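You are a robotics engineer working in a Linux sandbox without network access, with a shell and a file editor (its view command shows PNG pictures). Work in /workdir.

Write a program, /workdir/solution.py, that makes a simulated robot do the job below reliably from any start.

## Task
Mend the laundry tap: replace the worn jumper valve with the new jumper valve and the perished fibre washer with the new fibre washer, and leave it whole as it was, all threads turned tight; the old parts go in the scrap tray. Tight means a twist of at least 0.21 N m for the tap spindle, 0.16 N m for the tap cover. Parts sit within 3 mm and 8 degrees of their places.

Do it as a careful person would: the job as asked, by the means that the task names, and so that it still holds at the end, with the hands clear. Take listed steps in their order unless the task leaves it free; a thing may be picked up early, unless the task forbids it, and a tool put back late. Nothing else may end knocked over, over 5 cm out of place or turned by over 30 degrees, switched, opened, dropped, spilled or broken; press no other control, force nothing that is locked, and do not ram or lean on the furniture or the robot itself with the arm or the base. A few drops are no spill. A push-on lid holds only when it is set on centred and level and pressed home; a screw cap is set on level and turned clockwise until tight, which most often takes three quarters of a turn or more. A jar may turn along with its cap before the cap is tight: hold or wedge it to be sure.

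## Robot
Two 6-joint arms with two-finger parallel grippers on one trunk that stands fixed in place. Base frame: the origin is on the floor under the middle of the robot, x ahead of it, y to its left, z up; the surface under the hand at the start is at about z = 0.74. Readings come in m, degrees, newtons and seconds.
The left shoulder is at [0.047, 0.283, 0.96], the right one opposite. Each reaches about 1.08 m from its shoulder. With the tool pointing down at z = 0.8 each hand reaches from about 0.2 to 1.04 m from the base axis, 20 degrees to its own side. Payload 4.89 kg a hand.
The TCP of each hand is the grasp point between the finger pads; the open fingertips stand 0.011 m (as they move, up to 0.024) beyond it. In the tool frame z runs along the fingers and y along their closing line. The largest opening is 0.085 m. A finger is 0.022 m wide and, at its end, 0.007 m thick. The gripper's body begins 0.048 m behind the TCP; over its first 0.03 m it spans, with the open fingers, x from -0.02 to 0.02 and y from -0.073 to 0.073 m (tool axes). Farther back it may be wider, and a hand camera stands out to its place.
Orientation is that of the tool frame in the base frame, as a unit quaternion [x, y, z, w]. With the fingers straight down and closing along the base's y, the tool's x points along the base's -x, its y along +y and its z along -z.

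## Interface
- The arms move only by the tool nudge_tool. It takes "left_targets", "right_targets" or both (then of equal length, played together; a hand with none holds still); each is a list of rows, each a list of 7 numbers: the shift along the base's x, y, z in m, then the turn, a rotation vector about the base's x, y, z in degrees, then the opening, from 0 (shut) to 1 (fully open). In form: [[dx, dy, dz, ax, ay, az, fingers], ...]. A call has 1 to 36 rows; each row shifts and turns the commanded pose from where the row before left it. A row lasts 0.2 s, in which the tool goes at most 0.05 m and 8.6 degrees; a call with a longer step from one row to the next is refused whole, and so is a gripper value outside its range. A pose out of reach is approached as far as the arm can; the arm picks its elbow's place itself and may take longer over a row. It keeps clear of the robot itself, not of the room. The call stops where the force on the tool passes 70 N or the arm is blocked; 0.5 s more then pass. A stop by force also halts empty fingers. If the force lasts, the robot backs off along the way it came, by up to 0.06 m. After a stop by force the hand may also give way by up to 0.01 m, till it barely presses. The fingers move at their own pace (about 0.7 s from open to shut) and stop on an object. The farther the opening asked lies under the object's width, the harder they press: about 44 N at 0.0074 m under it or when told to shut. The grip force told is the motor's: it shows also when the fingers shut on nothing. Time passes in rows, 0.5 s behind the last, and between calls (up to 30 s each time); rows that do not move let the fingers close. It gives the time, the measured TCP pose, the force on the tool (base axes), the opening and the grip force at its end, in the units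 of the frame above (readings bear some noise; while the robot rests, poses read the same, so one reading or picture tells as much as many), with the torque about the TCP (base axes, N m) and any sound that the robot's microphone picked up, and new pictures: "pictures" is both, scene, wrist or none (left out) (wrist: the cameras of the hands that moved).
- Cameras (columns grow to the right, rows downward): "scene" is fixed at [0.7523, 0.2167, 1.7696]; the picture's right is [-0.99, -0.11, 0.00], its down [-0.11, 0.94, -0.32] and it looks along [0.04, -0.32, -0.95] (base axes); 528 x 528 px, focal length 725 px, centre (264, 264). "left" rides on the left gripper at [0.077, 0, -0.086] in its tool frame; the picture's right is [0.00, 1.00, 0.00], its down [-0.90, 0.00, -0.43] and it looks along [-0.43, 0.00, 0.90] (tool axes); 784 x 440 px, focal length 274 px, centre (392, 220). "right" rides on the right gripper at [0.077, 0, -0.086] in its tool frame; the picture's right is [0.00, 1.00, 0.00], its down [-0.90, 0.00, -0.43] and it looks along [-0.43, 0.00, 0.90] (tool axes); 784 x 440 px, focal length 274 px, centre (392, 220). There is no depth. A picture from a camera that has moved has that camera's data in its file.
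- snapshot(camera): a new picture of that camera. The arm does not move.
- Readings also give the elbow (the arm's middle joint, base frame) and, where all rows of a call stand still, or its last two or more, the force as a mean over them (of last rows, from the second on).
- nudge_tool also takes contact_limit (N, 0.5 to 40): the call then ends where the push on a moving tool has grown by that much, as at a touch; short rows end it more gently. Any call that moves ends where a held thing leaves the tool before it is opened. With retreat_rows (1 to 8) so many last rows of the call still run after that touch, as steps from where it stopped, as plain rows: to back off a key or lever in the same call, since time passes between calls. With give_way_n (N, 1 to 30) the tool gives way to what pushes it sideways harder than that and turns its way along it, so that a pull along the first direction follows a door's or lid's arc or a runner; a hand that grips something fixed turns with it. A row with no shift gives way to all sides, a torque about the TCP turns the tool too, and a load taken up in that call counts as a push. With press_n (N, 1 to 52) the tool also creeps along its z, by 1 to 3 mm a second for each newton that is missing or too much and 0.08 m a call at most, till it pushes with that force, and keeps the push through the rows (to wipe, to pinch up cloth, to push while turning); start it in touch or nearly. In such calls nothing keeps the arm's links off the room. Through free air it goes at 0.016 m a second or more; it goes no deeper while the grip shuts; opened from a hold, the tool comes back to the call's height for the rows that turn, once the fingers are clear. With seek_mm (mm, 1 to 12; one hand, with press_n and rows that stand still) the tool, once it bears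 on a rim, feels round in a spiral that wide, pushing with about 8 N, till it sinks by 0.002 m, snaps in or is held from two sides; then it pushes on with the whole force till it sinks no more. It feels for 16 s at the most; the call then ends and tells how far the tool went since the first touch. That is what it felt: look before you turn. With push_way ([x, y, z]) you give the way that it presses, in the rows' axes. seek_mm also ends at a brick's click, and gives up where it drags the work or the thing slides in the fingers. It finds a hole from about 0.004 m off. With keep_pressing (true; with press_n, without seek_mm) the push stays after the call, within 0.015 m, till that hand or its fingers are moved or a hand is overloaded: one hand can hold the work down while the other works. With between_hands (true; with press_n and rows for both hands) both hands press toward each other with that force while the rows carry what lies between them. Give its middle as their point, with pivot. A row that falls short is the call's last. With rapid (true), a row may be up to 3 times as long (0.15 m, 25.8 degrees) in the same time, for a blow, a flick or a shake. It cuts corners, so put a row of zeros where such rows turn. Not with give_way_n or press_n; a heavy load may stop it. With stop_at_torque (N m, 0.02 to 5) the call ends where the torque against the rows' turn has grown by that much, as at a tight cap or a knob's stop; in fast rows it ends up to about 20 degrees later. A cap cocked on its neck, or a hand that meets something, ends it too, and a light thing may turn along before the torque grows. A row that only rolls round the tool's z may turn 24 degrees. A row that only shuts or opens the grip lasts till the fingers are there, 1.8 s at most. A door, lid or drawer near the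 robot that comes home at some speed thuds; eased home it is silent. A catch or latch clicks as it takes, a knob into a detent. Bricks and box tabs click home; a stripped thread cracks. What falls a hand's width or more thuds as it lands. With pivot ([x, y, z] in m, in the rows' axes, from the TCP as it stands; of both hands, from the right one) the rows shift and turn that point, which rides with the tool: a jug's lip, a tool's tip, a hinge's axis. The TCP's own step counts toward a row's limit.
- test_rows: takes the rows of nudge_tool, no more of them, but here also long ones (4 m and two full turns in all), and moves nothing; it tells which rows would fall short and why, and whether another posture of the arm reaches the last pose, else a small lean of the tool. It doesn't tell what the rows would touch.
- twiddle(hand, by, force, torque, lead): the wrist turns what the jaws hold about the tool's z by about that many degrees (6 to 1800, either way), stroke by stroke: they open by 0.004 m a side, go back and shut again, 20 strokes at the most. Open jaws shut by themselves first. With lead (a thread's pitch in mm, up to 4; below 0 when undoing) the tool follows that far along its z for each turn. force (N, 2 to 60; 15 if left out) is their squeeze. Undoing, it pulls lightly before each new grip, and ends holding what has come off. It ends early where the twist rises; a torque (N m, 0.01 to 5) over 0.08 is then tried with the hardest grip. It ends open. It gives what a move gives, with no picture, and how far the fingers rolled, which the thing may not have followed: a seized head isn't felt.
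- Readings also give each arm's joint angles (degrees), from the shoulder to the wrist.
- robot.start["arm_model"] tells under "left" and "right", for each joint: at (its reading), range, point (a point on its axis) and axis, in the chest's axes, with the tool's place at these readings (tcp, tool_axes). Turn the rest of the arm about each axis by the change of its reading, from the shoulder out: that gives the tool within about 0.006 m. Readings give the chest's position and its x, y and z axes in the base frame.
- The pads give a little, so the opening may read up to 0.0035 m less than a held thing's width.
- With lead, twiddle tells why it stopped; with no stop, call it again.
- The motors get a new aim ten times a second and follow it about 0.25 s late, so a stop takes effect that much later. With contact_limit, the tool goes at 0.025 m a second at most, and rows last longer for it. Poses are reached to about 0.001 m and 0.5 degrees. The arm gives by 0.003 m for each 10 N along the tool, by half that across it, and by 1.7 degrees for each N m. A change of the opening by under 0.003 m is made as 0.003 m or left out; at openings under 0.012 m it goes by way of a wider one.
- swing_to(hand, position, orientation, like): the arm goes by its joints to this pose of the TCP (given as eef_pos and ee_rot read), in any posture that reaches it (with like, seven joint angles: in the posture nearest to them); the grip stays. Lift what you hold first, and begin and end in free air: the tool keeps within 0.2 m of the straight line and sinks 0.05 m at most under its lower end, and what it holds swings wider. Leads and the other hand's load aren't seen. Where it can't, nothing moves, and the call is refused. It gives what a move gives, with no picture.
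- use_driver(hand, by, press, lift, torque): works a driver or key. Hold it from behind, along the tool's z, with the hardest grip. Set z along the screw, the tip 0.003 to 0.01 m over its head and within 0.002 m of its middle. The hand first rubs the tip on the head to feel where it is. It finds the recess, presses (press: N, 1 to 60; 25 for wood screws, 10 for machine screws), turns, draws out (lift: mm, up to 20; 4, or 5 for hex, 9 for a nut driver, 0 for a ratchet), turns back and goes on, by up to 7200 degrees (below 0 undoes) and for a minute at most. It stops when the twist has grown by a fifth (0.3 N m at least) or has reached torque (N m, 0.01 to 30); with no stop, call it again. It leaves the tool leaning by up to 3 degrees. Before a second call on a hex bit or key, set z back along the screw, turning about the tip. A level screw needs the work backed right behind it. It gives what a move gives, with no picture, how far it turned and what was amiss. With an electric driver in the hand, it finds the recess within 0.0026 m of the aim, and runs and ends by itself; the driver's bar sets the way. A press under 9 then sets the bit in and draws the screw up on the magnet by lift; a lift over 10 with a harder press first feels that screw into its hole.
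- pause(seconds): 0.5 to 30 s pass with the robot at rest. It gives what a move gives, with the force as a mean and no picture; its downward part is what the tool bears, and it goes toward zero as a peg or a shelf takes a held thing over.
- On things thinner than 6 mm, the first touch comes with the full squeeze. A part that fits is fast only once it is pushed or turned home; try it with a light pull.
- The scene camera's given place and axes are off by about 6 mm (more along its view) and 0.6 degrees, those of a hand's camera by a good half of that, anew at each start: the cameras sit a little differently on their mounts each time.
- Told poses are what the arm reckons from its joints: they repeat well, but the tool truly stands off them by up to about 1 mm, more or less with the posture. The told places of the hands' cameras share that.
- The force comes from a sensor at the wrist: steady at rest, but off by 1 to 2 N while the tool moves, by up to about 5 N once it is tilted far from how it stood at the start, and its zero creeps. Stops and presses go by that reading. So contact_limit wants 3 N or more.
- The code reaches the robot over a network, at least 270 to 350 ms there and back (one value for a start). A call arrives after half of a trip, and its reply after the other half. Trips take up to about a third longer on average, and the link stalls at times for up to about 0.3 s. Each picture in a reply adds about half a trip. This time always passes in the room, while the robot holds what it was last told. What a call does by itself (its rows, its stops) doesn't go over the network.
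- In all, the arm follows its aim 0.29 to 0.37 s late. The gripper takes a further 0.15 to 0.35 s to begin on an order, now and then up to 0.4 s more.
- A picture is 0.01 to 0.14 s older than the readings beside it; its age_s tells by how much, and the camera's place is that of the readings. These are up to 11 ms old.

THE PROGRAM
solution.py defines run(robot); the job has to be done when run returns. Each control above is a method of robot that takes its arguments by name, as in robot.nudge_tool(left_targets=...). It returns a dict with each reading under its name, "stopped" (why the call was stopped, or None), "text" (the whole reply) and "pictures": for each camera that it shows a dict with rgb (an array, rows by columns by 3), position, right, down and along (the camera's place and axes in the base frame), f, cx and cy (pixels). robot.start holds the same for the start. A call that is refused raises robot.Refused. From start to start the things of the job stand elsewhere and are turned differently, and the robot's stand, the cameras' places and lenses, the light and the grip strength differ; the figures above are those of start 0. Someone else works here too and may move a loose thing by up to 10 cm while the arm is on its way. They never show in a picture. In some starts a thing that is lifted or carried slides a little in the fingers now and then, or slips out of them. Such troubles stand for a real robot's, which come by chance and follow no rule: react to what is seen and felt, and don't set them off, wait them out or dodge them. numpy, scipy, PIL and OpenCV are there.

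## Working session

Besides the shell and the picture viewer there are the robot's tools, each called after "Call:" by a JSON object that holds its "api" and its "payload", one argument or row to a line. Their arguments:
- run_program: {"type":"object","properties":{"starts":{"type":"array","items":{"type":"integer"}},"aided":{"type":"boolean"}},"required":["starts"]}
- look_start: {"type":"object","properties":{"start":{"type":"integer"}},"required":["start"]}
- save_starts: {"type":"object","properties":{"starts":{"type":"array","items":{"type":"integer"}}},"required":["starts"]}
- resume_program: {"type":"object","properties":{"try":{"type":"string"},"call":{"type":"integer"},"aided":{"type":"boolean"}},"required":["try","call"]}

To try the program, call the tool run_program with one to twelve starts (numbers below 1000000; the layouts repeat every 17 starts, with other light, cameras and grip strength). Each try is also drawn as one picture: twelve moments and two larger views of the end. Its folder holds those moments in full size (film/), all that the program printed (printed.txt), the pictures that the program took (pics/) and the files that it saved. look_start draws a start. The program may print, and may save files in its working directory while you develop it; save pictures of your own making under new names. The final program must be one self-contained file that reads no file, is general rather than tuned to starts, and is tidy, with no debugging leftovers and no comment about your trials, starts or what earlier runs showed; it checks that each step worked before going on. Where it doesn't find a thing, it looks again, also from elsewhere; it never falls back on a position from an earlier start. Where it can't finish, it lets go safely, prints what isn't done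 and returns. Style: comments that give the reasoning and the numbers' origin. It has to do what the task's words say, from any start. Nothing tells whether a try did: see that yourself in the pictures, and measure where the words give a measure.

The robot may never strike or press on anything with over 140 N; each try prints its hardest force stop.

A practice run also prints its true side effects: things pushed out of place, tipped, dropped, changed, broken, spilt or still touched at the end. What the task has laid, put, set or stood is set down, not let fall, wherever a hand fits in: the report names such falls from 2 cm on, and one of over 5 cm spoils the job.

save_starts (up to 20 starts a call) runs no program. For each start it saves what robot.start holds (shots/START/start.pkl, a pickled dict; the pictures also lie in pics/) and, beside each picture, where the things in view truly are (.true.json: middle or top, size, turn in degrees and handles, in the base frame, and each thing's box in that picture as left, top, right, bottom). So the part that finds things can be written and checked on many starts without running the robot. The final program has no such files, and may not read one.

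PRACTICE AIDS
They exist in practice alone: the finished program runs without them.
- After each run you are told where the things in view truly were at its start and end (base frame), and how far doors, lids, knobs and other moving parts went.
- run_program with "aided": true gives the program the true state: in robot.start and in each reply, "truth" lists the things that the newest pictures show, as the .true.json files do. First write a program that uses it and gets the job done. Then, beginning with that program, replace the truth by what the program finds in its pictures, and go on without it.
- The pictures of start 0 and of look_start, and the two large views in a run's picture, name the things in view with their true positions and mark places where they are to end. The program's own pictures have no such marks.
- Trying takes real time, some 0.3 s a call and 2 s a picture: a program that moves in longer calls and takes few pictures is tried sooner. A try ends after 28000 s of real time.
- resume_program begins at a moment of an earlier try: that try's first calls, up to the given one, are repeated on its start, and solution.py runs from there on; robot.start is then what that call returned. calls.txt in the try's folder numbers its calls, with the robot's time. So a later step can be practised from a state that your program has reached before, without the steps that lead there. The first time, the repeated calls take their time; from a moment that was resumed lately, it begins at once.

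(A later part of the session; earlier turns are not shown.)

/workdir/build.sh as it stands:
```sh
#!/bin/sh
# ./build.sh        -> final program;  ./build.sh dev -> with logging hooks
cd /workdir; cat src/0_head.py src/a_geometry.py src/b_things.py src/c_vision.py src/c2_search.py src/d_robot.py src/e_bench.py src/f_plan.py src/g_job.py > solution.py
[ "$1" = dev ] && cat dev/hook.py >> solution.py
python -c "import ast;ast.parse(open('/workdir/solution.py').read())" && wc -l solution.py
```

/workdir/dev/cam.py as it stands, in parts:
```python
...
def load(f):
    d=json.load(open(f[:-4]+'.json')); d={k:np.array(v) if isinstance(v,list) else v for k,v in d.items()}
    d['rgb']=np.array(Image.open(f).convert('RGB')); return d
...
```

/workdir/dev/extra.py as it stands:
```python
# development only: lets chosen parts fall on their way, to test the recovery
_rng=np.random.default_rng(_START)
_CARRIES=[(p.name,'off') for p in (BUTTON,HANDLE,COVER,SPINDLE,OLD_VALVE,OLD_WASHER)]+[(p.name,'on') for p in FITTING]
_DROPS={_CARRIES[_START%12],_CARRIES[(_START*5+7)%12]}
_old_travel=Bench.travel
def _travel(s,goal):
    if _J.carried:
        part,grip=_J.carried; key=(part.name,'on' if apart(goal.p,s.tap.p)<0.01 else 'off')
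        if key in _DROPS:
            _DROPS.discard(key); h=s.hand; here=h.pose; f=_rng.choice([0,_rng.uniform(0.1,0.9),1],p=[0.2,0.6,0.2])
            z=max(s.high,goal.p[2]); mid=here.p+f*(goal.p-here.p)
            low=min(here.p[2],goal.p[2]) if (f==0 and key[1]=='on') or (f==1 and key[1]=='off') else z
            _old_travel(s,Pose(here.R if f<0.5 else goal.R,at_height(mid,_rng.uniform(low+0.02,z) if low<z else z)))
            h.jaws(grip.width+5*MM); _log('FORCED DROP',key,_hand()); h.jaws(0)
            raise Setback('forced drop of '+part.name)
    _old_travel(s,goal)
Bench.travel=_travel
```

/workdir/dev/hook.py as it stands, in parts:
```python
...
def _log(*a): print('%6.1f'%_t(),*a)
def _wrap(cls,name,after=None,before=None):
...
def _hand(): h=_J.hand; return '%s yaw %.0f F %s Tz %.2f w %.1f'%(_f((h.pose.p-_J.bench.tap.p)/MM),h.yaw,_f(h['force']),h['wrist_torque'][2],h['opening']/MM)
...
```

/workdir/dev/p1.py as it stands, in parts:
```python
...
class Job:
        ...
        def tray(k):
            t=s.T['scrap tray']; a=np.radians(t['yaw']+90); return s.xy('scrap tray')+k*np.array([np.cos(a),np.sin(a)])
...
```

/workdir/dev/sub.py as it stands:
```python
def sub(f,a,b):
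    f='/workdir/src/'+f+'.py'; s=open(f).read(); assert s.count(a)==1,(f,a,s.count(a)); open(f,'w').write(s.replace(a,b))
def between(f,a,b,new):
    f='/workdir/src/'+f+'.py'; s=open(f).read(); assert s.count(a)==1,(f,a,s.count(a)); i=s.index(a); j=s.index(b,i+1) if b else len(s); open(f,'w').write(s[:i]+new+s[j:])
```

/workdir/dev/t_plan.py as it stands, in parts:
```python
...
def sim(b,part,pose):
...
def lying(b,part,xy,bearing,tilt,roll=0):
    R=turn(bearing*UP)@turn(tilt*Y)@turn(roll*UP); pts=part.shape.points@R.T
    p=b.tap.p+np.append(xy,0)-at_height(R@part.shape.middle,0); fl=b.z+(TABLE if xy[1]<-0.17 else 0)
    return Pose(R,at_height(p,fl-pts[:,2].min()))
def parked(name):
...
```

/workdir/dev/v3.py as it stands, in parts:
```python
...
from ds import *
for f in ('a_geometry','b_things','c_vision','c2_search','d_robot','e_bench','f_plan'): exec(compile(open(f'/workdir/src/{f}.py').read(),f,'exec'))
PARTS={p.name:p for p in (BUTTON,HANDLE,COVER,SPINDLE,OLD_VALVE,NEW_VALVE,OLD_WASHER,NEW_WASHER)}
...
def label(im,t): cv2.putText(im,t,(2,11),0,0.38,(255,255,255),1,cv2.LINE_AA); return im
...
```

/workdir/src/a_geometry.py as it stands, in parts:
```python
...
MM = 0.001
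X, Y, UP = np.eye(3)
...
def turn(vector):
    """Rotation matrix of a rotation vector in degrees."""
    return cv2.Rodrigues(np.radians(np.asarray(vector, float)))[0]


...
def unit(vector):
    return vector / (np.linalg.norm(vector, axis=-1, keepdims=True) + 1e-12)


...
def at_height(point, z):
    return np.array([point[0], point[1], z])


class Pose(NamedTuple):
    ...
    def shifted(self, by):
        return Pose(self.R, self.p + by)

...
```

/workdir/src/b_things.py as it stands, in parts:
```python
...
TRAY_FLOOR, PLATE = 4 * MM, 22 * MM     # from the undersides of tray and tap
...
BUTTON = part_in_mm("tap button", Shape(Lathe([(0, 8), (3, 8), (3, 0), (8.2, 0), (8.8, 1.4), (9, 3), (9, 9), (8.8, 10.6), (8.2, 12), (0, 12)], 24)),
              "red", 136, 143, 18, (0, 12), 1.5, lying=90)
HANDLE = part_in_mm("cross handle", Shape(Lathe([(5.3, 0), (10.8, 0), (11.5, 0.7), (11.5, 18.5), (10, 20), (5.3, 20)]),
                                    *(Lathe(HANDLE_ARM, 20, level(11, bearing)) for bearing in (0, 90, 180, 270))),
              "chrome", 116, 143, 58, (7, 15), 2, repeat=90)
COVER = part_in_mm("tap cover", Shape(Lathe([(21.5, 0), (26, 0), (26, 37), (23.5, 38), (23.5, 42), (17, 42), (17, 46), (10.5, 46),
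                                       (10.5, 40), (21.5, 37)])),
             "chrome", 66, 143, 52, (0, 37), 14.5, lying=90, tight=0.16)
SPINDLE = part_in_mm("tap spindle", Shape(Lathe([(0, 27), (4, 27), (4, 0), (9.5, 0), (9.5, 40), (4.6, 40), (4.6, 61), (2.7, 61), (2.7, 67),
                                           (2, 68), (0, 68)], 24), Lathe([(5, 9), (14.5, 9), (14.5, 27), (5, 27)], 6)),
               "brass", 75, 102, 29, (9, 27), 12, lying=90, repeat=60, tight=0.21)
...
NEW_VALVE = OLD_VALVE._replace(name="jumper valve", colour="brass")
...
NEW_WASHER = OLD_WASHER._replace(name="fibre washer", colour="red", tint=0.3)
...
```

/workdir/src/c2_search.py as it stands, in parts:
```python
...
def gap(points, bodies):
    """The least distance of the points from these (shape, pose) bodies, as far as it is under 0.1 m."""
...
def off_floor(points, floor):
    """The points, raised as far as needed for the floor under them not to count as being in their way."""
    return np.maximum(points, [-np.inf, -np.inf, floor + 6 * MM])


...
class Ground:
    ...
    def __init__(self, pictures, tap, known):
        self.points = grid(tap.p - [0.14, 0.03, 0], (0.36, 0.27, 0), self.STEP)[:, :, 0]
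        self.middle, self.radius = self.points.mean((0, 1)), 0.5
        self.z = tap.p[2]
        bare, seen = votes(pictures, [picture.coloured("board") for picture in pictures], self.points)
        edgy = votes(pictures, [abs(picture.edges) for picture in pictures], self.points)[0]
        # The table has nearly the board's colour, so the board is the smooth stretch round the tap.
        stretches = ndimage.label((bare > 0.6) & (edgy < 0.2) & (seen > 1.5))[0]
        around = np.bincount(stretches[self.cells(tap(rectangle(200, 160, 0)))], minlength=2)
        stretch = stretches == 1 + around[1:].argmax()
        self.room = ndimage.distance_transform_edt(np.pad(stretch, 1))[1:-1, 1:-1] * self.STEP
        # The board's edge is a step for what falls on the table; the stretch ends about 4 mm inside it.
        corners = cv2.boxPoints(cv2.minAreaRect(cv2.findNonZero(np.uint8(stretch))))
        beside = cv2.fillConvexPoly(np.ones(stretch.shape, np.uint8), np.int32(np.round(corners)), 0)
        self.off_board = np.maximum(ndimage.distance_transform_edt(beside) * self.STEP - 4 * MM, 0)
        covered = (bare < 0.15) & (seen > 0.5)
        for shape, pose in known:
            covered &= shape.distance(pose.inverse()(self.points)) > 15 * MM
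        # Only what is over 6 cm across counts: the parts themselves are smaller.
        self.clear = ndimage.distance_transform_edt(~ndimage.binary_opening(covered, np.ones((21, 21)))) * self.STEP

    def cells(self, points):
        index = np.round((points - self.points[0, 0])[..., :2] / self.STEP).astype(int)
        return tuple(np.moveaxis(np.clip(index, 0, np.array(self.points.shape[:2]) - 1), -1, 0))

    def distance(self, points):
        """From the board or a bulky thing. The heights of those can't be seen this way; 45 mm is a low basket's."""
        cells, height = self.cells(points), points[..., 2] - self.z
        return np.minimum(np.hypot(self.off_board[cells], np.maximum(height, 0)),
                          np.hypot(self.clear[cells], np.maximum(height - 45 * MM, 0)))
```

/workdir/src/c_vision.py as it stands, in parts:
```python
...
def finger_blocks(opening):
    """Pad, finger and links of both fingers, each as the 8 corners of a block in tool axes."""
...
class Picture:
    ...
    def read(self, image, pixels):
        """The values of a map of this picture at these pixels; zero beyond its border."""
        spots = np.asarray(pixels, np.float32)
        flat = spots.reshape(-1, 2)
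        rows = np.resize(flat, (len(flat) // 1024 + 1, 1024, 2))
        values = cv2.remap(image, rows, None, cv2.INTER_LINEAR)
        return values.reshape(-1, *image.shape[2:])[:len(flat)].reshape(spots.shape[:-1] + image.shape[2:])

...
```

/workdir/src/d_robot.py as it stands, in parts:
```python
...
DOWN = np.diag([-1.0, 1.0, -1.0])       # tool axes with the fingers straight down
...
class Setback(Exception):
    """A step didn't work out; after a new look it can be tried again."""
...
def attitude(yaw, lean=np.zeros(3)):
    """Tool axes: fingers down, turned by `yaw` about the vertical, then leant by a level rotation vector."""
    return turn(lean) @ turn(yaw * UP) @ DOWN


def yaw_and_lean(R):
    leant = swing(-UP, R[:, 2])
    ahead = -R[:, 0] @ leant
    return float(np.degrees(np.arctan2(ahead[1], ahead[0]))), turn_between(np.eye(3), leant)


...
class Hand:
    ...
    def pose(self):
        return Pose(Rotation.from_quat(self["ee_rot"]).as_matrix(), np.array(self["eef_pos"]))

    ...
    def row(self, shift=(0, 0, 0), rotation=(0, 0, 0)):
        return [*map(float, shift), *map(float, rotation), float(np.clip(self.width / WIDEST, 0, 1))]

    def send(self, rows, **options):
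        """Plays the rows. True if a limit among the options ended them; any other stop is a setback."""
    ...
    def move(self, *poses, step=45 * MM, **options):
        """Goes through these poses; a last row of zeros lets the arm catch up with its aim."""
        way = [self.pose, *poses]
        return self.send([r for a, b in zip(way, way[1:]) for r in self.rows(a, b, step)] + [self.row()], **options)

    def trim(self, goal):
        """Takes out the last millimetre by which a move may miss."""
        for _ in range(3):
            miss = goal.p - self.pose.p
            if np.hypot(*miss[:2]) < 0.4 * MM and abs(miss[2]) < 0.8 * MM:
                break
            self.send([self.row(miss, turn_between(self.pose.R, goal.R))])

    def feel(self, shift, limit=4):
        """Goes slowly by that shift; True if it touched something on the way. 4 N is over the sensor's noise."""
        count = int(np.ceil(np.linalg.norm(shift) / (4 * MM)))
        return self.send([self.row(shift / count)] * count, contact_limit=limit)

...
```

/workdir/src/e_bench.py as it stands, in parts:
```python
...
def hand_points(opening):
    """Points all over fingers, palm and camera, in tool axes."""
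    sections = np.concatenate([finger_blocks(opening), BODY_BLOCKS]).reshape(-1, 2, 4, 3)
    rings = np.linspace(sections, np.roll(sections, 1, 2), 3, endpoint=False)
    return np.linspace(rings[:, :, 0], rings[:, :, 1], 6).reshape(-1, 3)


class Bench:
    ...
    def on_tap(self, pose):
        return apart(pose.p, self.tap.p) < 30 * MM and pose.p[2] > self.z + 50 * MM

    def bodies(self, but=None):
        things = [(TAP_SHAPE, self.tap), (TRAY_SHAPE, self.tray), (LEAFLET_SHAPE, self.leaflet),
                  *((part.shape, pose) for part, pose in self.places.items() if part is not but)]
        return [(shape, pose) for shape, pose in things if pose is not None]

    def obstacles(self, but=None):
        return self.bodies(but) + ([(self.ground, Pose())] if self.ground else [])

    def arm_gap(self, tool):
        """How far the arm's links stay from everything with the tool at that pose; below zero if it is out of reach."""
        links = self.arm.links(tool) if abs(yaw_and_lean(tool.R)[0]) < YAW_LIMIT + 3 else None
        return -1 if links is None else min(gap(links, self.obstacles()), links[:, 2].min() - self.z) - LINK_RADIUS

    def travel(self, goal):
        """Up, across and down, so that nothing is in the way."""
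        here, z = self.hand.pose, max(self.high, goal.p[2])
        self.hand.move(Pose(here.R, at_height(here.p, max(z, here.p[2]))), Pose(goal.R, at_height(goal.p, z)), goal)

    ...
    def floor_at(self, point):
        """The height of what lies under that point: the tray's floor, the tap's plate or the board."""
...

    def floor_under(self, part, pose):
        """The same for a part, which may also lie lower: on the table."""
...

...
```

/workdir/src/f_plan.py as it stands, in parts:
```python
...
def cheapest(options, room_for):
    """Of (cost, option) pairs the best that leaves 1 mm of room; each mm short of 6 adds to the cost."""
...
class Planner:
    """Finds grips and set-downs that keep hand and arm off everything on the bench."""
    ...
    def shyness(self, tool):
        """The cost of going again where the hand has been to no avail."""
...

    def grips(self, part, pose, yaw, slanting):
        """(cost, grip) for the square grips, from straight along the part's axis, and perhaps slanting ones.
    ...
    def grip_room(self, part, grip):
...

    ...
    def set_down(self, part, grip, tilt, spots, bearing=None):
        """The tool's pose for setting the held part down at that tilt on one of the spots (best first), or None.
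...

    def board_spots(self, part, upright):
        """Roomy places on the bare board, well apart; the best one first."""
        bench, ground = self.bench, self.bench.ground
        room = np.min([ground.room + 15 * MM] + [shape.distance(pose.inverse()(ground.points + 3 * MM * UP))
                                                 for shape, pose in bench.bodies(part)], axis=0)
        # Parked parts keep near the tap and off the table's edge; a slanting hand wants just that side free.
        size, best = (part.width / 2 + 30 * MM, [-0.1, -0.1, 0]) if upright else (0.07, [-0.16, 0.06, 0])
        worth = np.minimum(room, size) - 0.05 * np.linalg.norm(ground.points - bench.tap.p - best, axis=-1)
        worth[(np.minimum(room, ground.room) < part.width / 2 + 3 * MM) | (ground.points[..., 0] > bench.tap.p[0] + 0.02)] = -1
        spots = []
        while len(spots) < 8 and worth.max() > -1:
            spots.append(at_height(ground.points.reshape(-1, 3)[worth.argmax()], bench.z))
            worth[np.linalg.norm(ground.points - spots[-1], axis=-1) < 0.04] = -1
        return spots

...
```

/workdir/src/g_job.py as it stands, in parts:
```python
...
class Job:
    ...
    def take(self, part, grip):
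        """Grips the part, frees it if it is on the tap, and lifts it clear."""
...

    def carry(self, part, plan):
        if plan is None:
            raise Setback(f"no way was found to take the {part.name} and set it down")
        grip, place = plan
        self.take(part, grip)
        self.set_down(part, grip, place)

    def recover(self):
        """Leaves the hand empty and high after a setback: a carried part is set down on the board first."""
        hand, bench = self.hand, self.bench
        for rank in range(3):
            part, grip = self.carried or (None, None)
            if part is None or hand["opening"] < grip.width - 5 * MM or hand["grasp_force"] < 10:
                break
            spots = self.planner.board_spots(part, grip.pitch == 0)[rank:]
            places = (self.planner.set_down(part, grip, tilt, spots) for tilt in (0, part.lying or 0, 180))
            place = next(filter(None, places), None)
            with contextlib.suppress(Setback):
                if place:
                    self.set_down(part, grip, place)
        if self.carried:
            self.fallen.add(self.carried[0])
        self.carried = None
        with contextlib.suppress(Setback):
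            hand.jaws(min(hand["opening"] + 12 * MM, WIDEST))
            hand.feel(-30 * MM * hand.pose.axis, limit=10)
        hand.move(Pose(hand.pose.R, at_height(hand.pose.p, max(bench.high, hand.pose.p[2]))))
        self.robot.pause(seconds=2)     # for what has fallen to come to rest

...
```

```bash
cd /workdir; cat > /tmp/t12.py <<'EOF'
exec(open('/workdir/dev/t_plan.py').read())
rng=np.random.default_rng(int(sys.argv[1])); BAD=[]
for name in sys.argv[2:]:
    t=time.time(); b,out=parked(name); print(name,'tray',np.round((b.tray.p-b.tap.p)[:2]/MM),*out,'%.0fs'%(time.time()-t),flush=True)
    keep=dict(b.places)
    for part in (NEW_VALVE,SPINDLE,COVER,BUTTON,HANDLE,NEW_WASHER)*2:
        while True:
            xy=rng.uniform([-0.25,-0.2],[0.08,0.1]); pose=lying(b,part,xy,rng.uniform(-180,180),part.lying or 0,0)
            if abs(xy[0])<0.07 and abs(xy[1])<0.05: pose=pose.shifted(PLATE*UP)
            g=gap(off_floor(pose(part.shape.points),b.floor_under(part,pose)),b.bodies(part))
            if 0.3*MM<g<15*MM and gap(pose(part.shape.points).copy()+1*MM*UP,b.obstacles(part))>0.2*MM: break
        n,log=sim(b,part,pose); print('   ',part.name,np.round(xy/MM),'b %.0f'%pose.bearing,'gap %.0f'%(g/MM),n,log if n<0 or n>2 else '',flush=True); b.places=dict(keep)
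        if n<0: BAD.append((name,part.name,tuple(pose)))
pickle.dump(BAD,open('/tmp/bad%s.pkl'%sys.argv[1],'wb'))
EOF
ls runs | grep 033; (timeout 560 python /tmp/t12.py 1 033_start240 033_start242 033_start244 > /tmp/o1 2>&1 &  timeout 560 python /tmp/t12.py 2 033_start247 033_start249 033_start251 > /tmp/o2 2>&1; wait); cut -c1-200 /tmp/o1 /tmp/o2
```

```text
033_start240
033_start241
033_start242
033_start243
033_start244
033_start245
033_start246
033_start247
033_start248
033_start249
033_start250
033_start251
033_start240 tray [-263.  -56.] valve [-61. -97.] button [-110.  -99.] handle [-137.  -36.] cover [-173. -117.] spindle [ -20. -132.] 5s
    jumper valve [-81.  85.] b -128 gap 15 1 
    tap spindle [ 23. -77.] b 18 gap 9 2 
    tap cover [-160. -198.] b 52 gap 5 1 
    tap button [-179.   -8.] b 110 gap 11 2 
    cross handle [-111.   -1.] b 0 gap 7 0 
    fibre washer [-214. -139.] b 0 gap 1 -1 ['NOWAY 3s']
    jumper valve [-22. -50.] b -152 gap 6 1 
    tap spindle [ -89. -136.] b -132 gap 5 2 
    tap cover [  30. -163.] b 84 gap 14 1 
    tap button [-188.  -82.] b -97 gap 3 2 
    cross handle [-124.  -49.] b 0 gap 14 0 
    fibre washer [-50.  42.] b 0 gap 6 0 
033_start242 tray [-122. -138.] valve [ 23. -94.] button [-122.  -54.] handle [-188.  -36.] cover [-131.   18.] spindle [ -14. -132.] 4s
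    jumper valve [-208. -133.] b 22 gap 9 2 
    tap spindle [-225.   89.] b 14 gap 5 1 
    tap cover [29. 82.] b -172 gap 0 -1 ['NOWAY 35s']
    tap button [ -52. -122.] b -85 gap 2 -1 ['NOWAY 74s']
    cross handle [  42. -105.] b 0 gap 2 0 
    fibre washer [68. 26.] b 0 gap 6 1 
    jumper valve [-206.  -84.] b -58 gap 12 1 
    tap spindle [16. 36.] b 150 gap 1 -1 ['NOWAY 25s']
    tap cover [ 51. -45.] b -71 gap 6 1 
    tap button [18. 77.] b 59 gap 13 1 
    cross handle [-197.  -67.] b 0 gap 12 0 
    fibre washer [-41. -86.] b 0 gap 4 0 
033_start244 tray [-217. -101.] valve [ 26. -93.] button [-101.  -99.] handle [-134.  -36.] cover [ -38. -117.] spindle [-179.   12.] 4s
    jumper valve [-22.  50.] b -51 gap 6 2 
    tap spindle [62. 44.] b 173 gap 6 2 
    tap cover [-67. -28.] b -133 gap 6 1 
    tap button [-14. -33.] b -28 gap 1 -1 ['NOWAY 74s']
    cross handle [-14.  89.] b 0 gap 5 0 
    fibre washer [-160.  -12.] b 0 gap 1 0 
    jumper valve [-182.  -32.] b 100 gap 7 2 
    tap spindle [-128. -102.] b 78 gap 3 -1 ['NOWAY 44s']
    tap cover [-219.   72.] b 92 gap 6 1 
    tap button [-192.   47.] b -72 gap 13 2 
    cross handle [ -79. -161.] b 0 gap 12 0 
    fibre washer [-107.   61.] b 0 gap 13 0 
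033_start247 tray [-263.  -80.] valve [-161.   50.] button [-101.  -99.] handle [ -35. -117.] cover [-137.  -45.] spindle [-143. -132.] 15s
    jumper valve [-99.  69.] b 121 gap 9 2 
    tap spindle [-123.   92.] b 33 gap 14 1 
    tap cover [-45. -49.] b 157 gap 6 1 
    tap button [-23. -33.] b -165 gap 4 1 
    cross handle [-152.   78.] b 0 gap 2 0 
    fibre washer [-181.  -68.] b 0 gap 5 0 
    jumper valve [-64.  31.] b -157 gap 6 1 
    tap spindle [-189.  -63.] b 61 gap 2 2 
    tap cover [-233.   93.] b 41 gap 12 1 
    tap button [ 22. -36.] b 105 gap 6 2 
    cross handle [-65.  14.] b 0 gap 6 0 
    fibre washer [-182. -123.] b 0 gap 6 0 
033_start249 tray [-263.  -79.] valve [-255.  108.] button [-101.  -99.] handle [ -35. -117.] cover [-137.  -45.] spindle [-173. -105.] 4s
    jumper valve [-95. -23.] b 46 gap 2 2 
    tap spindle [  68. -196.] b 104 gap 10 1 
    tap cover [-156.  -54.] b 141 gap 7 1 
    tap button [-199.  -70.] b 35 gap 10 1 
    cross handle [76. 89.] b 0 gap 6 0 
    fibre washer [-32.  80.] b 0 gap 6 0 
    jumper valve [-197. -146.] b -70 gap 7 2 
    tap spindle [-190.   21.] b -115 gap 12 1 
    tap cover [ 26. -95.] b 125 gap 12 1 
    tap button [-108.  -67.] b 75 gap 0 -1 ['NOWAY 73s']
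    cross handle [-147.   17.] b 0 gap 11 0 
    fibre washer [ -97. -129.] b 0 gap 2 0 
033_start251 tray [-162.   11.] valve [-156. -152.] button [-101.  -99.] handle [ -35. -117.] cover [-185.  -93.] spindle [-242. -135.] 4s
    jumper valve [-125.  -83.] b 82 gap 8 1 
    tap spindle [-68. -10.] b -5 gap 6 1 
    tap cover [-137.  -90.] b -92 gap 5 1 
    tap button [-232.  -58.] b 126 gap 13 2 
    cross handle [-46.  -6.] b 0 gap 1 1 
    fibre washer [-246.   72.] b 0 gap 7 0 
    jumper valve [-70.  85.] b 131 gap 11 2 
    tap spindle [ -23. -169.] b 13 gap 9 2 
    tap cover [-165. -118.] b -9 gap 3 1 
    tap button [-2. 48.] b 117 gap 6 1 
    cross handle [-115. -164.] b 0 gap 5 0 
    fibre washer [ 17. -89.] b 0 gap 15 0 
```

```bash
cd /workdir; cat > /tmp/e.py <<'EOF'
exec(open('/workdir/dev/sub.py').read())
sub('c2_search','''        self.off_board = np.maximum(ndimage.distance_transform_edt(beside) * self.STEP - 4 * MM, 0)
''','''        outside, inside = (ndimage.distance_transform_edt(side) * self.STEP for side in (beside, 1 - beside))
        self.past_edge = outside - inside - 4 * MM
''')
sub('c2_search','np.hypot(self.off_board[cells], np.maximum(height, 0))','np.hypot(np.maximum(self.past_edge[cells], 0), np.maximum(height, 0))')
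sub('f_plan','''    def board_spots(self''','''    def shove(self, part, pose):
        """Where to put the shut fingertips, and by what to shift them, to push the part out of a corner; or None."""
        bench, ground = self.bench, self.bench.ground
        floor, middle = bench.floor_under(part, pose), pose(part.shape.middle)
        points, obstacles, fingers = off_floor(pose(part.shape.points), floor), bench.obstacles(part), hand_points(0)
        leans = [np.zeros(3)] + [turn(bearing * UP) @ X * 30 for bearing in range(0, 360, 60)]
        options = []
        for heading, length in itertools.product(range(0, 360, 15), (20 * MM, 45 * MM)):
            way = turn(heading * UP) @ X
            gaps = [gap(points + way * length * share, obstacles) for share in np.linspace(0, 1, 5)]
            gain = min(gap(points + way * length, bench.bodies(part)), 25 * MM) - gaps[0]
            # It mustn't be pushed into something, nor near the board's edge: the table ends just beyond.
            before, after = (ground.past_edge[ground.cells(p)] for p in (middle, middle + way * length))
            if min(gaps) < min(gaps[0], 0) - 0.5 * MM or gain < 3 * MM or (before < 0 and after > max(before, -0.04)):
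                continue
            for yaw, lean in itertools.product(range(-150, 151, 30), leans):
                R = attitude(yaw, lean)
                tips = finger_blocks(0)[:2, :4].reshape(-1, 3) @ R.T
                behind = ((middle - points) @ way).max() + ((tips - tips.mean(0)) @ way).max() + 4 * MM
                tool = Pose(R, at_height(middle - behind * way - tips.mean(0), floor + 1 * MM - tips[:, 2].min()))
                cost = (np.linalg.norm(lean) / 10 + abs(yaw) / 60 - gain / (2 * MM) + self.shyness(tool))
                options.append((cost, (tool, way * (length + 4 * MM))))

        def room_for(option):
            tool, shift = option
            down = tool(fingers) + np.outer((0, 0.02, 0.05, 0.1), UP)[:, None]
            across = tool(fingers) + np.outer((0.3, 0.6, 1), shift)[:, None]
            room = min(gap(down, [(part.shape, pose)]) + 2 * MM, gap(off_floor(down, floor), obstacles))
            return min(room, gap(off_floor(across, floor), obstacles), bench.arm_gap(tool)) if room > 1 * MM else 0

        return cheapest(options, room_for)

    def board_spots(self''')
between('g_job','    def carry(self','    def recover','''    def shove(self, part):
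        """Pushes a part that can't be gripped where it lies into the open, with the shut fingertips."""
        hand, bench = self.hand, self.bench
        pose = bench.places[part]
        plan = None if bench.on_tap(pose) else self.planner.shove(part, pose)
        if plan is None:
            raise Setback(f"no way was found to take the {part.name} and set it down")
        tool, shift = plan
        self.planner.failed.append(tool)        # if it comes to a second push, let that be another one
        above = tool.shifted((2 * part.shape.radius + 10 * MM) * UP)
        hand.width = 0
        bench.travel(above)
        hand.trim(above)
        if hand.feel(tool.p - hand.pose.p):
            hand.send([hand.row(1 * MM * UP)])
        if hand.pose.p[2] > tool.p[2] + 4 * MM:
            raise Setback(f"the fingers met something on the way to the {part.name}")
        hand.feel(shift)
        bench.places[part] = pose.shifted(at_height(hand.pose.p - tool.p, 0))
        bench.unsure.add(part)
        hand.move(hand.pose.shifted(-3 * MM * unit(shift)))

    def carry(self, part, plan):
        if plan is None:
            return self.shove(part)
        grip, place = plan
        self.take(part, grip)
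        self.set_down(part, grip, place)

''')
EOF
python /tmp/e.py; cat > /tmp/t13.py <<'EOF'
exec(open('/workdir/dev/t_plan.py').read())
B={}
for name,pn,pose in pickle.load(open('/tmp/bad%s.pkl'%sys.argv[1],'rb')):
    if name not in B: B[name]=parked(name)[0]
    b=B[name]; keep=dict(b.places); part=PARTS[pn]; pose=Pose(*pose); b.places[part]=pose
    t=time.time(); pl=Planner(b).shove(part,pose)
    print(name,pn,np.round((pose.p-b.tap.p)/MM),'b %.0f'%pose.bearing,pl and (np.round((pl[0].p-b.tap.p)/MM),yaw_and_lean(pl[0].R),pl[1]/MM),'%.0fs'%(time.time()-t),flush=True)
    if pl: print('     ',sim(b,part,pose.shifted(pl[1]-4*MM*unit(pl[1])))[0])
    b.places=keep
EOF
(python /tmp/t13.py 1 > /tmp/o1 2>&1 & python /tmp/t13.py 2 >/tmp/o2 2>&1; wait); cat /tmp/o1 /tmp/o2
```

```text
033_start240 fibre washer [-214. -139.    0.] b 0 None 0s
033_start242 tap cover [52. 85. 26.] b -172 None 0s
033_start242 tap button [ -53. -116.    9.] b -85 None 2s
033_start242 tap spindle [46. 19. 36.] b 150 (array([-31.,  48.,  50.]), (-29.999999999999996, array([-30.,   0.,   0.])), array([49.,  0.,  0.])) 1s
      -1
033_start244 tap button [-19. -30.  31.] b -28 (array([-37., -39.,  50.]), (-29.999999999999996, array([30.,  0.,  0.])), array([ 47.33, -12.68,   0.  ])) 6s
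      2
033_start244 tap spindle [-135. -135.   14.] b 78 None 0s
033_start249 tap button [-110.  -73.    9.] b 75 (array([-109.,  -93.,   26.]), (59.99999999999999, array([15.  , 25.98,  0.  ])), array([12.  , 20.78,  0.  ])) 5s
      -1
```

```bash
cd /workdir; cat > /tmp/e.py <<'EOF'
exec(open('/workdir/dev/sub.py').read())
sub('f_plan','after > max(before, -0.04)):','after > max(before + 4 * MM, -0.04)):')
EOF
python /tmp/e.py; cat > /tmp/t13.py <<'EOF'
exec(open('/workdir/dev/t_plan.py').read())
B={}; ims=[]
for name,pn,pose in pickle.load(open('/tmp/bad%s.pkl'%sys.argv[1],'rb')):
    if name not in B: B[name]=parked(name)[0]
    b=B[name]; keep=dict(b.places); part=PARTS[pn]; pose=Pose(*pose); P=Planner(b)
    im=np.zeros((400,400,3),np.uint8); c=pose(part.shape.middle)
    def dr(pts,col):
        for u,v in ((pts[:,:2]-c[:2])*[1,-1]/MM*2+200).astype(int): cv2.circle(im,(int(u),int(v)),1,col,-1)
    for s,p in b.bodies(part): dr(p(s.points),(160,160,160))
    dr(b.ground.points[abs(b.ground.past_edge)<2*MM],(0,90,200))
    for k in range(3):
        b.places[part]=pose; dr(pose(part.shape.points),[(255,0,0),(255,255,0),(0,255,0)][k])
        t=time.time(); pl=P.shove(part,pose)
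        print(name,pn,np.round((pose.p-b.tap.p)/MM),'b %.0f'%pose.bearing,pl and (np.round((pl[0].p-b.tap.p)/MM),yaw_and_lean(pl[0].R),pl[1]/MM),'%.0fs'%(time.time()-t),flush=True)
        if not pl: break
        pose=pose.shifted(pl[1]-4*MM*unit(pl[1])); pose=pose.shifted(UP*(b.floor_at(pose(part.shape.middle))-pose(part.shape.points)[:,2].min())); n=sim(b,part,pose)[0]; print('     ',n)
        if n>=0: dr(pose(part.shape.points),(0,255,255)); break
    b.places=keep; ims.append(label(im,pn))
ims+=[ims[0]*0]*(-len(ims)%3); Image.fromarray(np.vstack([np.hstack(ims[i:i+3]) for i in range(0,len(ims),3)])).save('/tmp/sh%s.png'%sys.argv[1])
EOF
(python /tmp/t13.py 1 > /tmp/o1 2>&1 & python /tmp/t13.py 2 >/tmp/o2 2>&1; wait); cat /tmp/o1 /tmp/o2
```

```text
033_start240 fibre washer [-214. -139.    0.] b 0 None 0s
033_start242 tap cover [52. 85. 26.] b -172 None 0s
033_start242 tap button [ -53. -116.    9.] b -85 None 2s
033_start242 tap spindle [46. 19. 36.] b 150 (array([-31.,  48.,  50.]), (-29.999999999999996, array([-30.,   0.,   0.])), array([49.,  0.,  0.])) 1s
      -1
033_start242 tap spindle [91. 19. 36.] b 150 (array([15., 48., 51.]), (59.99999999999999, array([-30.,   0.,   0.])), array([49.,  0.,  0.])) 1s
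      -1
033_start242 tap spindle [136.  19.  14.] b 150 (array([83., 76., 25.]), (59.99999999995037, array([0., 0., 0.])), array([ 24.5 , -42.44,   0.  ])) 3s
      1
033_start244 tap button [-19. -30.  31.] b -28 (array([-37., -39.,  50.]), (-29.999999999999996, array([30.,  0.,  0.])), array([ 47.33, -12.68,   0.  ])) 5s
      2
033_start244 tap spindle [-135. -135.   14.] b 78 None 0s
033_start249 tap button [-110.  -73.    9.] b 75 (array([-109.,  -93.,   26.]), (59.99999999999999, array([15.  , 25.98,  0.  ])), array([12.  , 20.78,  0.  ])) 5s
      -1
033_start249 tap button [-100.  -55.    9.] b 75 (array([-98., -30.,  25.]), (0.0, array([0., 0., 0.])), array([ -0., -49.,   0.])) 1s
      2
```

View /tmp/sh1.png

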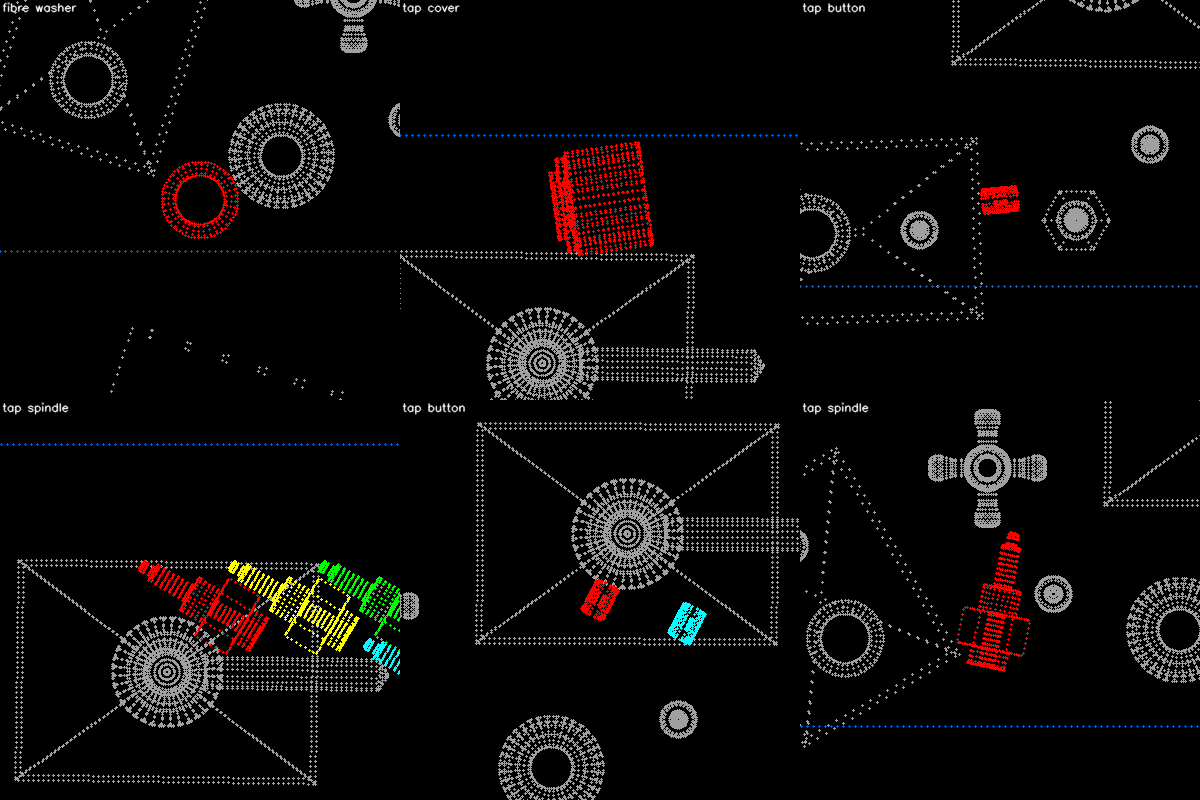

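```bash
cd /workdir; cat > /tmp/e.py <<'EOF'
exec(open('/workdir/dev/sub.py').read())
sub('c2_search','''        outside, inside = (ndimage.distance_transform_edt(side) * self.STEP for side in (beside, 1 - beside))
        self.past_edge = outside - inside - 4 * MM
''','''        self.off_board = np.maximum(ndimage.distance_transform_edt(beside) * self.STEP - 4 * MM, 0)
''')
sub('c2_search','np.hypot(np.maximum(self.past_edge[cells], 0), np.maximum(height, 0))','np.hypot(self.off_board[cells], np.maximum(height, 0))')
between('f_plan','    def shove(self','    def board_spots','''    def ways_out(self, part, pose, floor):
        """The shifts that would slide the part past its neighbours to more room, each with the room gained."""
        bench = self.bench
        points, obstacles = off_floor(pose(part.shape.points), floor), bench.obstacles(part)
        now = gap(points, bench.bodies(part))
        for heading, length in itertools.product(range(0, 360, 15), (0.02, 0.045, 0.08)):
            shift = turn(heading * UP) @ X * length
            gain = min(gap(points + shift, bench.bodies(part)), 25 * MM) - now
            free = all(gap(points + shift * share, obstacles) > min(now, 0) - 0.5 * MM for share in np.linspace(0.1, 1, 7))
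            # The table ends just beyond the board's left edge.
            to_the_brink = shift[1] > 1 * MM and bench.ground.off_board[bench.ground.cells(pose.p + shift + 0.05 * Y)] > 0
            if free and gain > 3 * MM and not to_the_brink:
                yield shift, gain

    def shove(self, part, pose):
        """Where to put the shut fingertips and how to shift them to push the part out of a corner, or None."""
        floor, middle = self.bench.floor_under(part, pose), pose(part.shape.middle)
        obstacles, fingers = self.bench.obstacles(part), hand_points(0)
        leans = [np.zeros(3)] + [turn(bearing * UP) @ X * 30 for bearing in range(0, 360, 60)]
        options = []
        for shift, gain in self.ways_out(part, pose, floor):
            way = unit(shift)
            back = ((middle - pose(part.shape.points)) @ way).max() + 4 * MM
            for yaw, lean, aside in itertools.product(range(-150, 151, 30), leans, (0, -7, 7)):
                R = attitude(yaw, lean)
                tips = finger_blocks(0)[:2, :4].reshape(-1, 3) @ R.T
                spot = middle - (back + ((tips - tips.mean(0)) @ way).max()) * way + aside * MM * np.cross(UP, way)
                tool = Pose(R, at_height(spot - tips.mean(0), floor + 1 * MM - tips[:, 2].min()))
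                cost = (np.linalg.norm(lean) / 10 + abs(yaw) / 60 + abs(aside) / 2 + self.shyness(tool)
                        + (np.linalg.norm(shift) / 10 - gain / 2) / MM)
                options.append((cost, (tool, shift + 4 * MM * way)))

        def room_for(option):
            tool, shift = option
            start, room = tool(fingers), np.inf
            down = start + np.outer((0.02, 0.05, 0.1), UP)[:, None]
            for points in (start, down, start + np.outer((0.25, 0.5, 0.75, 1), shift)[:, None]):
                room = min(room, gap(off_floor(points, floor), obstacles))
                if room < 1 * MM:
                    return 0
            return min(room, gap(np.vstack([start, *down]), [(part.shape, pose)]) * 2, self.bench.arm_gap(tool))

        return cheapest(options, room_for)

''')
EOF
python /tmp/e.py; sed -i 's/abs(b.ground.past_edge)<2\*MM/(b.ground.off_board>0)\&(b.ground.off_board<3*MM)/' /tmp/t13.py
(python /tmp/t13.py 1 > /tmp/o1 2>&1 & python /tmp/t13.py 2 >/tmp/o2 2>&1; wait); cat /tmp/o1 /tmp/o2
```

```text
033_start240 fibre washer [-214. -139.    0.] b 0 (array([-214., -109.,   25.]), (0.0, array([0., 0., 0.])), array([ -0., -24.,   0.])) 2s
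      -1
033_start240 fibre washer [-214. -159.    0.] b 0 (array([-248., -150.,   25.]), (-29.999999999950376, array([0., 0., 0.])), array([ 81.14, -21.74,   0.  ])) 1s
      -1
033_start240 fibre washer [-137. -180.    0.] b 0 None 0s
033_start242 tap cover [52. 85. 26.] b -172 (array([-11.,  82.,  25.]), (0.0, array([0., 0., 0.])), array([84.,  0.,  0.])) 1s
      1
033_start242 tap button [ -53. -116.    9.] b -85 (array([-51., -99.,  25.]), (0.0, array([0., 0., 0.])), array([  6.21, -23.18,   0.  ])) 4s
      -1
033_start242 tap button [ -48. -135.    9.] b -85 (array([ -47., -112.,   26.]), (3.747670624031911e-31, array([-30.,   0.,   0.])), array([ -0., -84.,   0.])) 3s
      2
033_start242 tap spindle [46. 19. 36.] b 150 (array([-31.,  48.,  50.]), (-29.999999999999996, array([-30.,   0.,   0.])), array([24.,  0.,  0.])) 1s
      -1
033_start242 tap spindle [66. 19. 36.] b 150 (array([-9., 55., 48.]), (3.747670624031911e-31, array([-30.,   0.,   0.])), array([84.,  0.,  0.])) 1s
      -1
033_start242 tap spindle [146.  19.  14.] b 150 (array([93., 76., 25.]), (0.0, array([0., 0., 0.])), array([ 12.  , -20.78,   0.  ])) 1s
      2
033_start244 tap button [-19. -30.  31.] b -28 (array([ 10., -52.,  50.]), (29.999999999999996, array([30.,  0.,  0.])), array([-23.18,   6.21,   0.  ])) 4s
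      2
033_start244 tap spindle [-135. -135.   14.] b 78 None 1s
033_start249 tap button [-110.  -73.    9.] b 75 (array([-109.,  -94.,   28.]), (-29.999999999999996, array([15.  , 25.98,  0.  ])), array([16.97, 16.97,  0.  ])) 6s
      -1
033_start249 tap button [-96. -59.   9.] b 75 (array([-94., -22.,  26.]), (3.747670624031911e-31, array([-30.,   0.,   0.])), array([ -0., -24.,   0.])) 2s
      2
```

```bash
cd /workdir; cat > /tmp/t14.py <<'EOF'
exec(open('/workdir/dev/t_plan.py').read())
b,_=parked('033_start240'); P=Planner(b); part=NEW_WASHER
print('leaflet',(b.leaflet.p-b.tap.p)/MM,b.leaflet.yaw,b.tap.p)
for xyz in ((-214,-159,0),(-137,-180,-9),(-137,-200,-9)):
    pose=Pose(p=b.tap.p+np.array(xyz)*MM); b.places[part]=pose; fl=b.floor_under(part,pose)
    print(xyz)
    for c,g in list(P.grips(part,pose,0,False))[::4]:
        pts=off_floor(g.tool(hand_points(g.opening)),fl)
        print('  ',round(yaw_and_lean(g.tool.R)[0]),round(P.grip_room(part,g)/MM,1),[round(gap(pts,[o])/MM) for o in b.obstacles(part)],round(b.arm_gap(g.tool)/MM))
EOF
python /tmp/t14.py
```

```text
leaflet [ -48. -268.   -9.] -18.0 [ 0.82 -0.17  0.75]
(-214, -159, 0)
   90 0.0 [100, 22, 0, 70, 88, 6, 100, 96, 53, 100, 6] -16
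   120 0.0 [100, 36, 10, 71, 73, -2, 100, 98, 69, 100, 6] -16
   150 0.0 [100, 27, 18, 70, 75, -2, 100, 88, 59, 100, 6] -16
   -135 0.0 [99, 0, 29, 89, 87, 28, 100, 78, 39, 87, 6] -16
   -105 -16.1 [100, 14, 42, 77, 85, 14, 100, 73, 47, 100, 6] -16
   -75 0.0 [100, 29, 27, 69, 78, -2, 100, 73, 62, 100, 6] -16
   -45 0.0 [100, 35, 19, 69, 75, -2, 100, 71, 67, 100, 6] -16
   -15 0.0 [100, 20, 18, 77, 73, -2, 100, 79, 51, 100, 6] -16
   15 -16.0 [100, 4, 20, 96, 85, 14, 100, 80, 40, 100, 6] -16
   45 0.0 [100, 0, 0, 96, 100, 28, 100, 78, 39, 100, 6] -16
   75 -16.0 [100, 14, 6, 77, 100, 14, 100, 92, 47, 100, 6] -16
(-137, -180, -9)
   90 0.0 [100, 58, -1, 61, 96, 22, 56, 100, 100, 64, 2] -26
   120 0.0 [87, 64, 10, 45, 86, 37, 57, 100, 100, 51, 0] -26
   150 0.0 [74, 84, 17, 36, 66, 22, 56, 100, 100, 52, 0] -26
   -135 0.0 [77, 58, 31, 57, 74, -1, 32, 100, 98, 61, 0] -26
   -105 0.0 [79, 60, 42, 69, 76, 11, 61, 100, 97, 61, 0] -26
   -75 0.0 [86, 59, 29, 53, 76, 30, 55, 99, 99, 54, 0] -26
   -45 0.0 [79, 69, 18, 39, 74, 30, 55, 100, 97, 54, 0] -26
   -15 0.0 [74, 70, 17, 37, 65, 11, 62, 100, 94, 52, 0] -26
   15 0.0 [74, 70, 17, 41, 65, -1, 72, 100, 100, 71, 0] -26
   45 0.0 [93, 58, -1, 57, 74, -1, 64, 100, 98, 79, 0] -26
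   75 0.0 [100, 60, 4, 69, 93, 11, 61, 100, 97, 72, 0] -26
(-137, -200, -9)
   90 0.0 [100, 63, -1, 81, 100, 42, 65, 100, 100, 81, 23] -41
   120 0.0 [100, 74, -1, 60, 100, 50, 67, 100, 100, 66, 8] -41
   150 0.0 [93, 91, -1, 51, 84, 32, 65, 100, 100, 68, 0] -41
   -135 -40.7 [87, 64, 11, 72, 91, 10, 39, 100, 100, 64, 2] -41
   -105 -40.7 [86, 65, 25, 80, 81, 30, 60, 100, 100, 62, 14] -41
   -75 -40.7 [86, 64, 9, 72, 81, 45, 64, 100, 100, 72, 14] -41
   -45 0.0 [98, 73, 1, 53, 91, 44, 64, 100, 100, 68, 2] -41
   -15 0.0 [93, 71, 0, 54, 83, 18, 70, 100, 100, 66, 0] -41
   15 0.0 [93, 75, 0, 53, 83, 12, 77, 100, 100, 81, 0] -41
   45 0.0 [100, 64, -1, 72, 91, 10, 77, 100, 100, 89, 2] -41
   75 0.0 [100, 65, -2, 88, 100, 30, 70, 100, 100, 83, 14] -41
```

```bash
cd /workdir; cat > /tmp/e.py <<'EOF'
exec(open('/workdir/dev/sub.py').read())
between('f_plan','    def ways_out(self','    def shove','''    def ways_out(self, part, pose, floor):
        """The shifts that would slide the part past its neighbours to more room, each with the room gained."""
        bench = self.bench
        points, obstacles = off_floor(pose(part.shape.points), floor), bench.obstacles(part)

        def room(shift):
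            above = Pose(DOWN, points.mean(0) + shift + 20 * MM * UP)
            return min(gap(points + shift, bench.bodies(part)), bench.arm_gap(above), 25 * MM)

        closest = min(gap(points, obstacles), 0) - 0.5 * MM
        for heading, length in itertools.product(range(0, 360, 15), (0.02, 0.045, 0.08)):
            shift = turn(heading * UP) @ X * length
            free = all(gap(points + shift * share, obstacles) > closest for share in np.linspace(0.1, 1, 7))
            # The table ends just beyond the board's left edge.
            brink = shift[1] > 1 * MM and bench.ground.off_board[bench.ground.cells(pose.p + shift + 0.05 * Y)] > 0
            if free and not brink and room(shift) > room(0) + 3 * MM:
                yield shift, room(shift) - room(0)

''')
EOF
python /tmp/e.py; (python /tmp/t13.py 1 > /tmp/o1 2>&1 & python /tmp/t13.py 2 >/tmp/o2 2>&1; wait); cat /tmp/o1 /tmp/o2
```

```text
033_start240 fibre washer [-214. -139.    0.] b 0 (array([-212., -105.,   25.]), (0.0, array([0., 0., 0.])), array([-12.68, -47.33,   0.  ])) 3s
      -1
033_start240 fibre washer [-225. -182.    0.] b 0 (array([-206., -194.,   29.]), (7.839040496409161e-16, array([-15.  , -25.98,   0.  ])), array([-42.44,  24.5 ,   0.  ])) 1s
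      0
033_start242 tap cover [52. 85. 26.] b -172 None 1s
033_start242 tap button [ -53. -116.    9.] b -85 (array([-51., -99.,  25.]), (0.0, array([0., 0., 0.])), array([  6.21, -23.18,   0.  ])) 4s
      -1
033_start242 tap button [ -48. -135.    9.] b -85 None 3s
033_start242 tap spindle [46. 19. 36.] b 150 (array([-31.,  48.,  50.]), (-29.999999999999996, array([-30.,   0.,   0.])), array([24.,  0.,  0.])) 2s
      -1
033_start242 tap spindle [66. 19. 36.] b 150 None 1s
033_start244 tap button [-19. -30.  31.] b -28 (array([ 10., -52.,  50.]), (29.999999999999996, array([30.,  0.,  0.])), array([-23.18,   6.21,   0.  ])) 4s
      2
033_start244 tap spindle [-135. -135.   14.] b 78 None 1s
033_start249 tap button [-110.  -73.    9.] b 75 (array([-109.,  -94.,   28.]), (-29.999999999999996, array([15.  , 25.98,  0.  ])), array([16.97, 16.97,  0.  ])) 6s
      -1
033_start249 tap button [-96. -59.   9.] b 75 (array([-94., -22.,  26.]), (3.747670624031911e-31, array([-30.,   0.,   0.])), array([ -0., -24.,   0.])) 2s
      2
```

```bash
cd /workdir; cat > /tmp/e.py <<'EOF'
exec(open('/workdir/dev/sub.py').read())
sub('f_plan','''            return min(gap(points + shift, bench.bodies(part)), bench.arm_gap(above), 25 * MM)
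''','''            return min(gap(points + shift, bench.bodies(part)), 25 * MM) + 10 * MM * (bench.arm_gap(above) > 0)
''')
EOF
python /tmp/e.py; (python /tmp/t13.py 1 > /tmp/o1 2>&1 & python /tmp/t13.py 2 >/tmp/o2 2>&1; wait); cat /tmp/o1 /tmp/o2
```

```text
033_start240 fibre washer [-214. -139.    0.] b 0 (array([-214., -109.,   25.]), (0.0, array([0., 0., 0.])), array([ -0., -24.,   0.])) 3s
      -1
033_start240 fibre washer [-214. -159.    0.] b 0 (array([-248., -150.,   25.]), (-29.999999999950376, array([0., 0., 0.])), array([ 81.14, -21.74,   0.  ])) 2s
      -1
033_start240 fibre washer [-137. -180.    0.] b 0 (array([-159., -182.,   29.]), (4.944365379375075e-16, array([-15.  ,  25.98,   0.  ])), array([47.33, 12.68,  0.  ])) 1s
      1
033_start242 tap cover [52. 85. 26.] b -172 None 0s
033_start242 tap button [ -53. -116.    9.] b -85 (array([-51., -99.,  25.]), (0.0, array([0., 0., 0.])), array([  6.21, -23.18,   0.  ])) 4s
      -1
033_start242 tap button [ -48. -135.    9.] b -85 (array([ -47., -112.,   26.]), (3.747670624031911e-31, array([-30.,   0.,   0.])), array([ -0., -84.,   0.])) 3s
      2
033_start242 tap spindle [46. 19. 36.] b 150 (array([-31.,  48.,  50.]), (-29.999999999999996, array([-30.,   0.,   0.])), array([24.,  0.,  0.])) 1s
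      -1
033_start242 tap spindle [66. 19. 36.] b 150 None 1s
033_start244 tap button [-19. -30.  31.] b -28 (array([ 10., -52.,  50.]), (29.999999999999996, array([30.,  0.,  0.])), array([-23.18,   6.21,   0.  ])) 4s
      2
033_start244 tap spindle [-135. -135.   14.] b 78 None 1s
033_start249 tap button [-110.  -73.    9.] b 75 (array([-109.,  -94.,   28.]), (-29.999999999999996, array([15.  , 25.98,  0.  ])), array([16.97, 16.97,  0.  ])) 5s
      -1
033_start249 tap button [-96. -59.   9.] b 75 (array([-94., -22.,  26.]), (3.747670624031911e-31, array([-30.,   0.,   0.])), array([ -0., -24.,   0.])) 2s
      2
```

```bash
cd /workdir; sed -i 's/ + 10 \* MM \* (bench.arm_gap(above) > 0)/ + 6 * MM * (bench.arm_gap(above) > 0)/' src/f_plan.py
cat >> dev/hook.py <<'EOF'
_wrap(Job,'shove',lambda r,dt,s,part:_log('SHOVED',part.name,_hand(),'cpu %.0f'%dt))
EOF
./build.sh dev; ls dev/extra.py
```

```text
1820 solution.py
dev/extra.py
```

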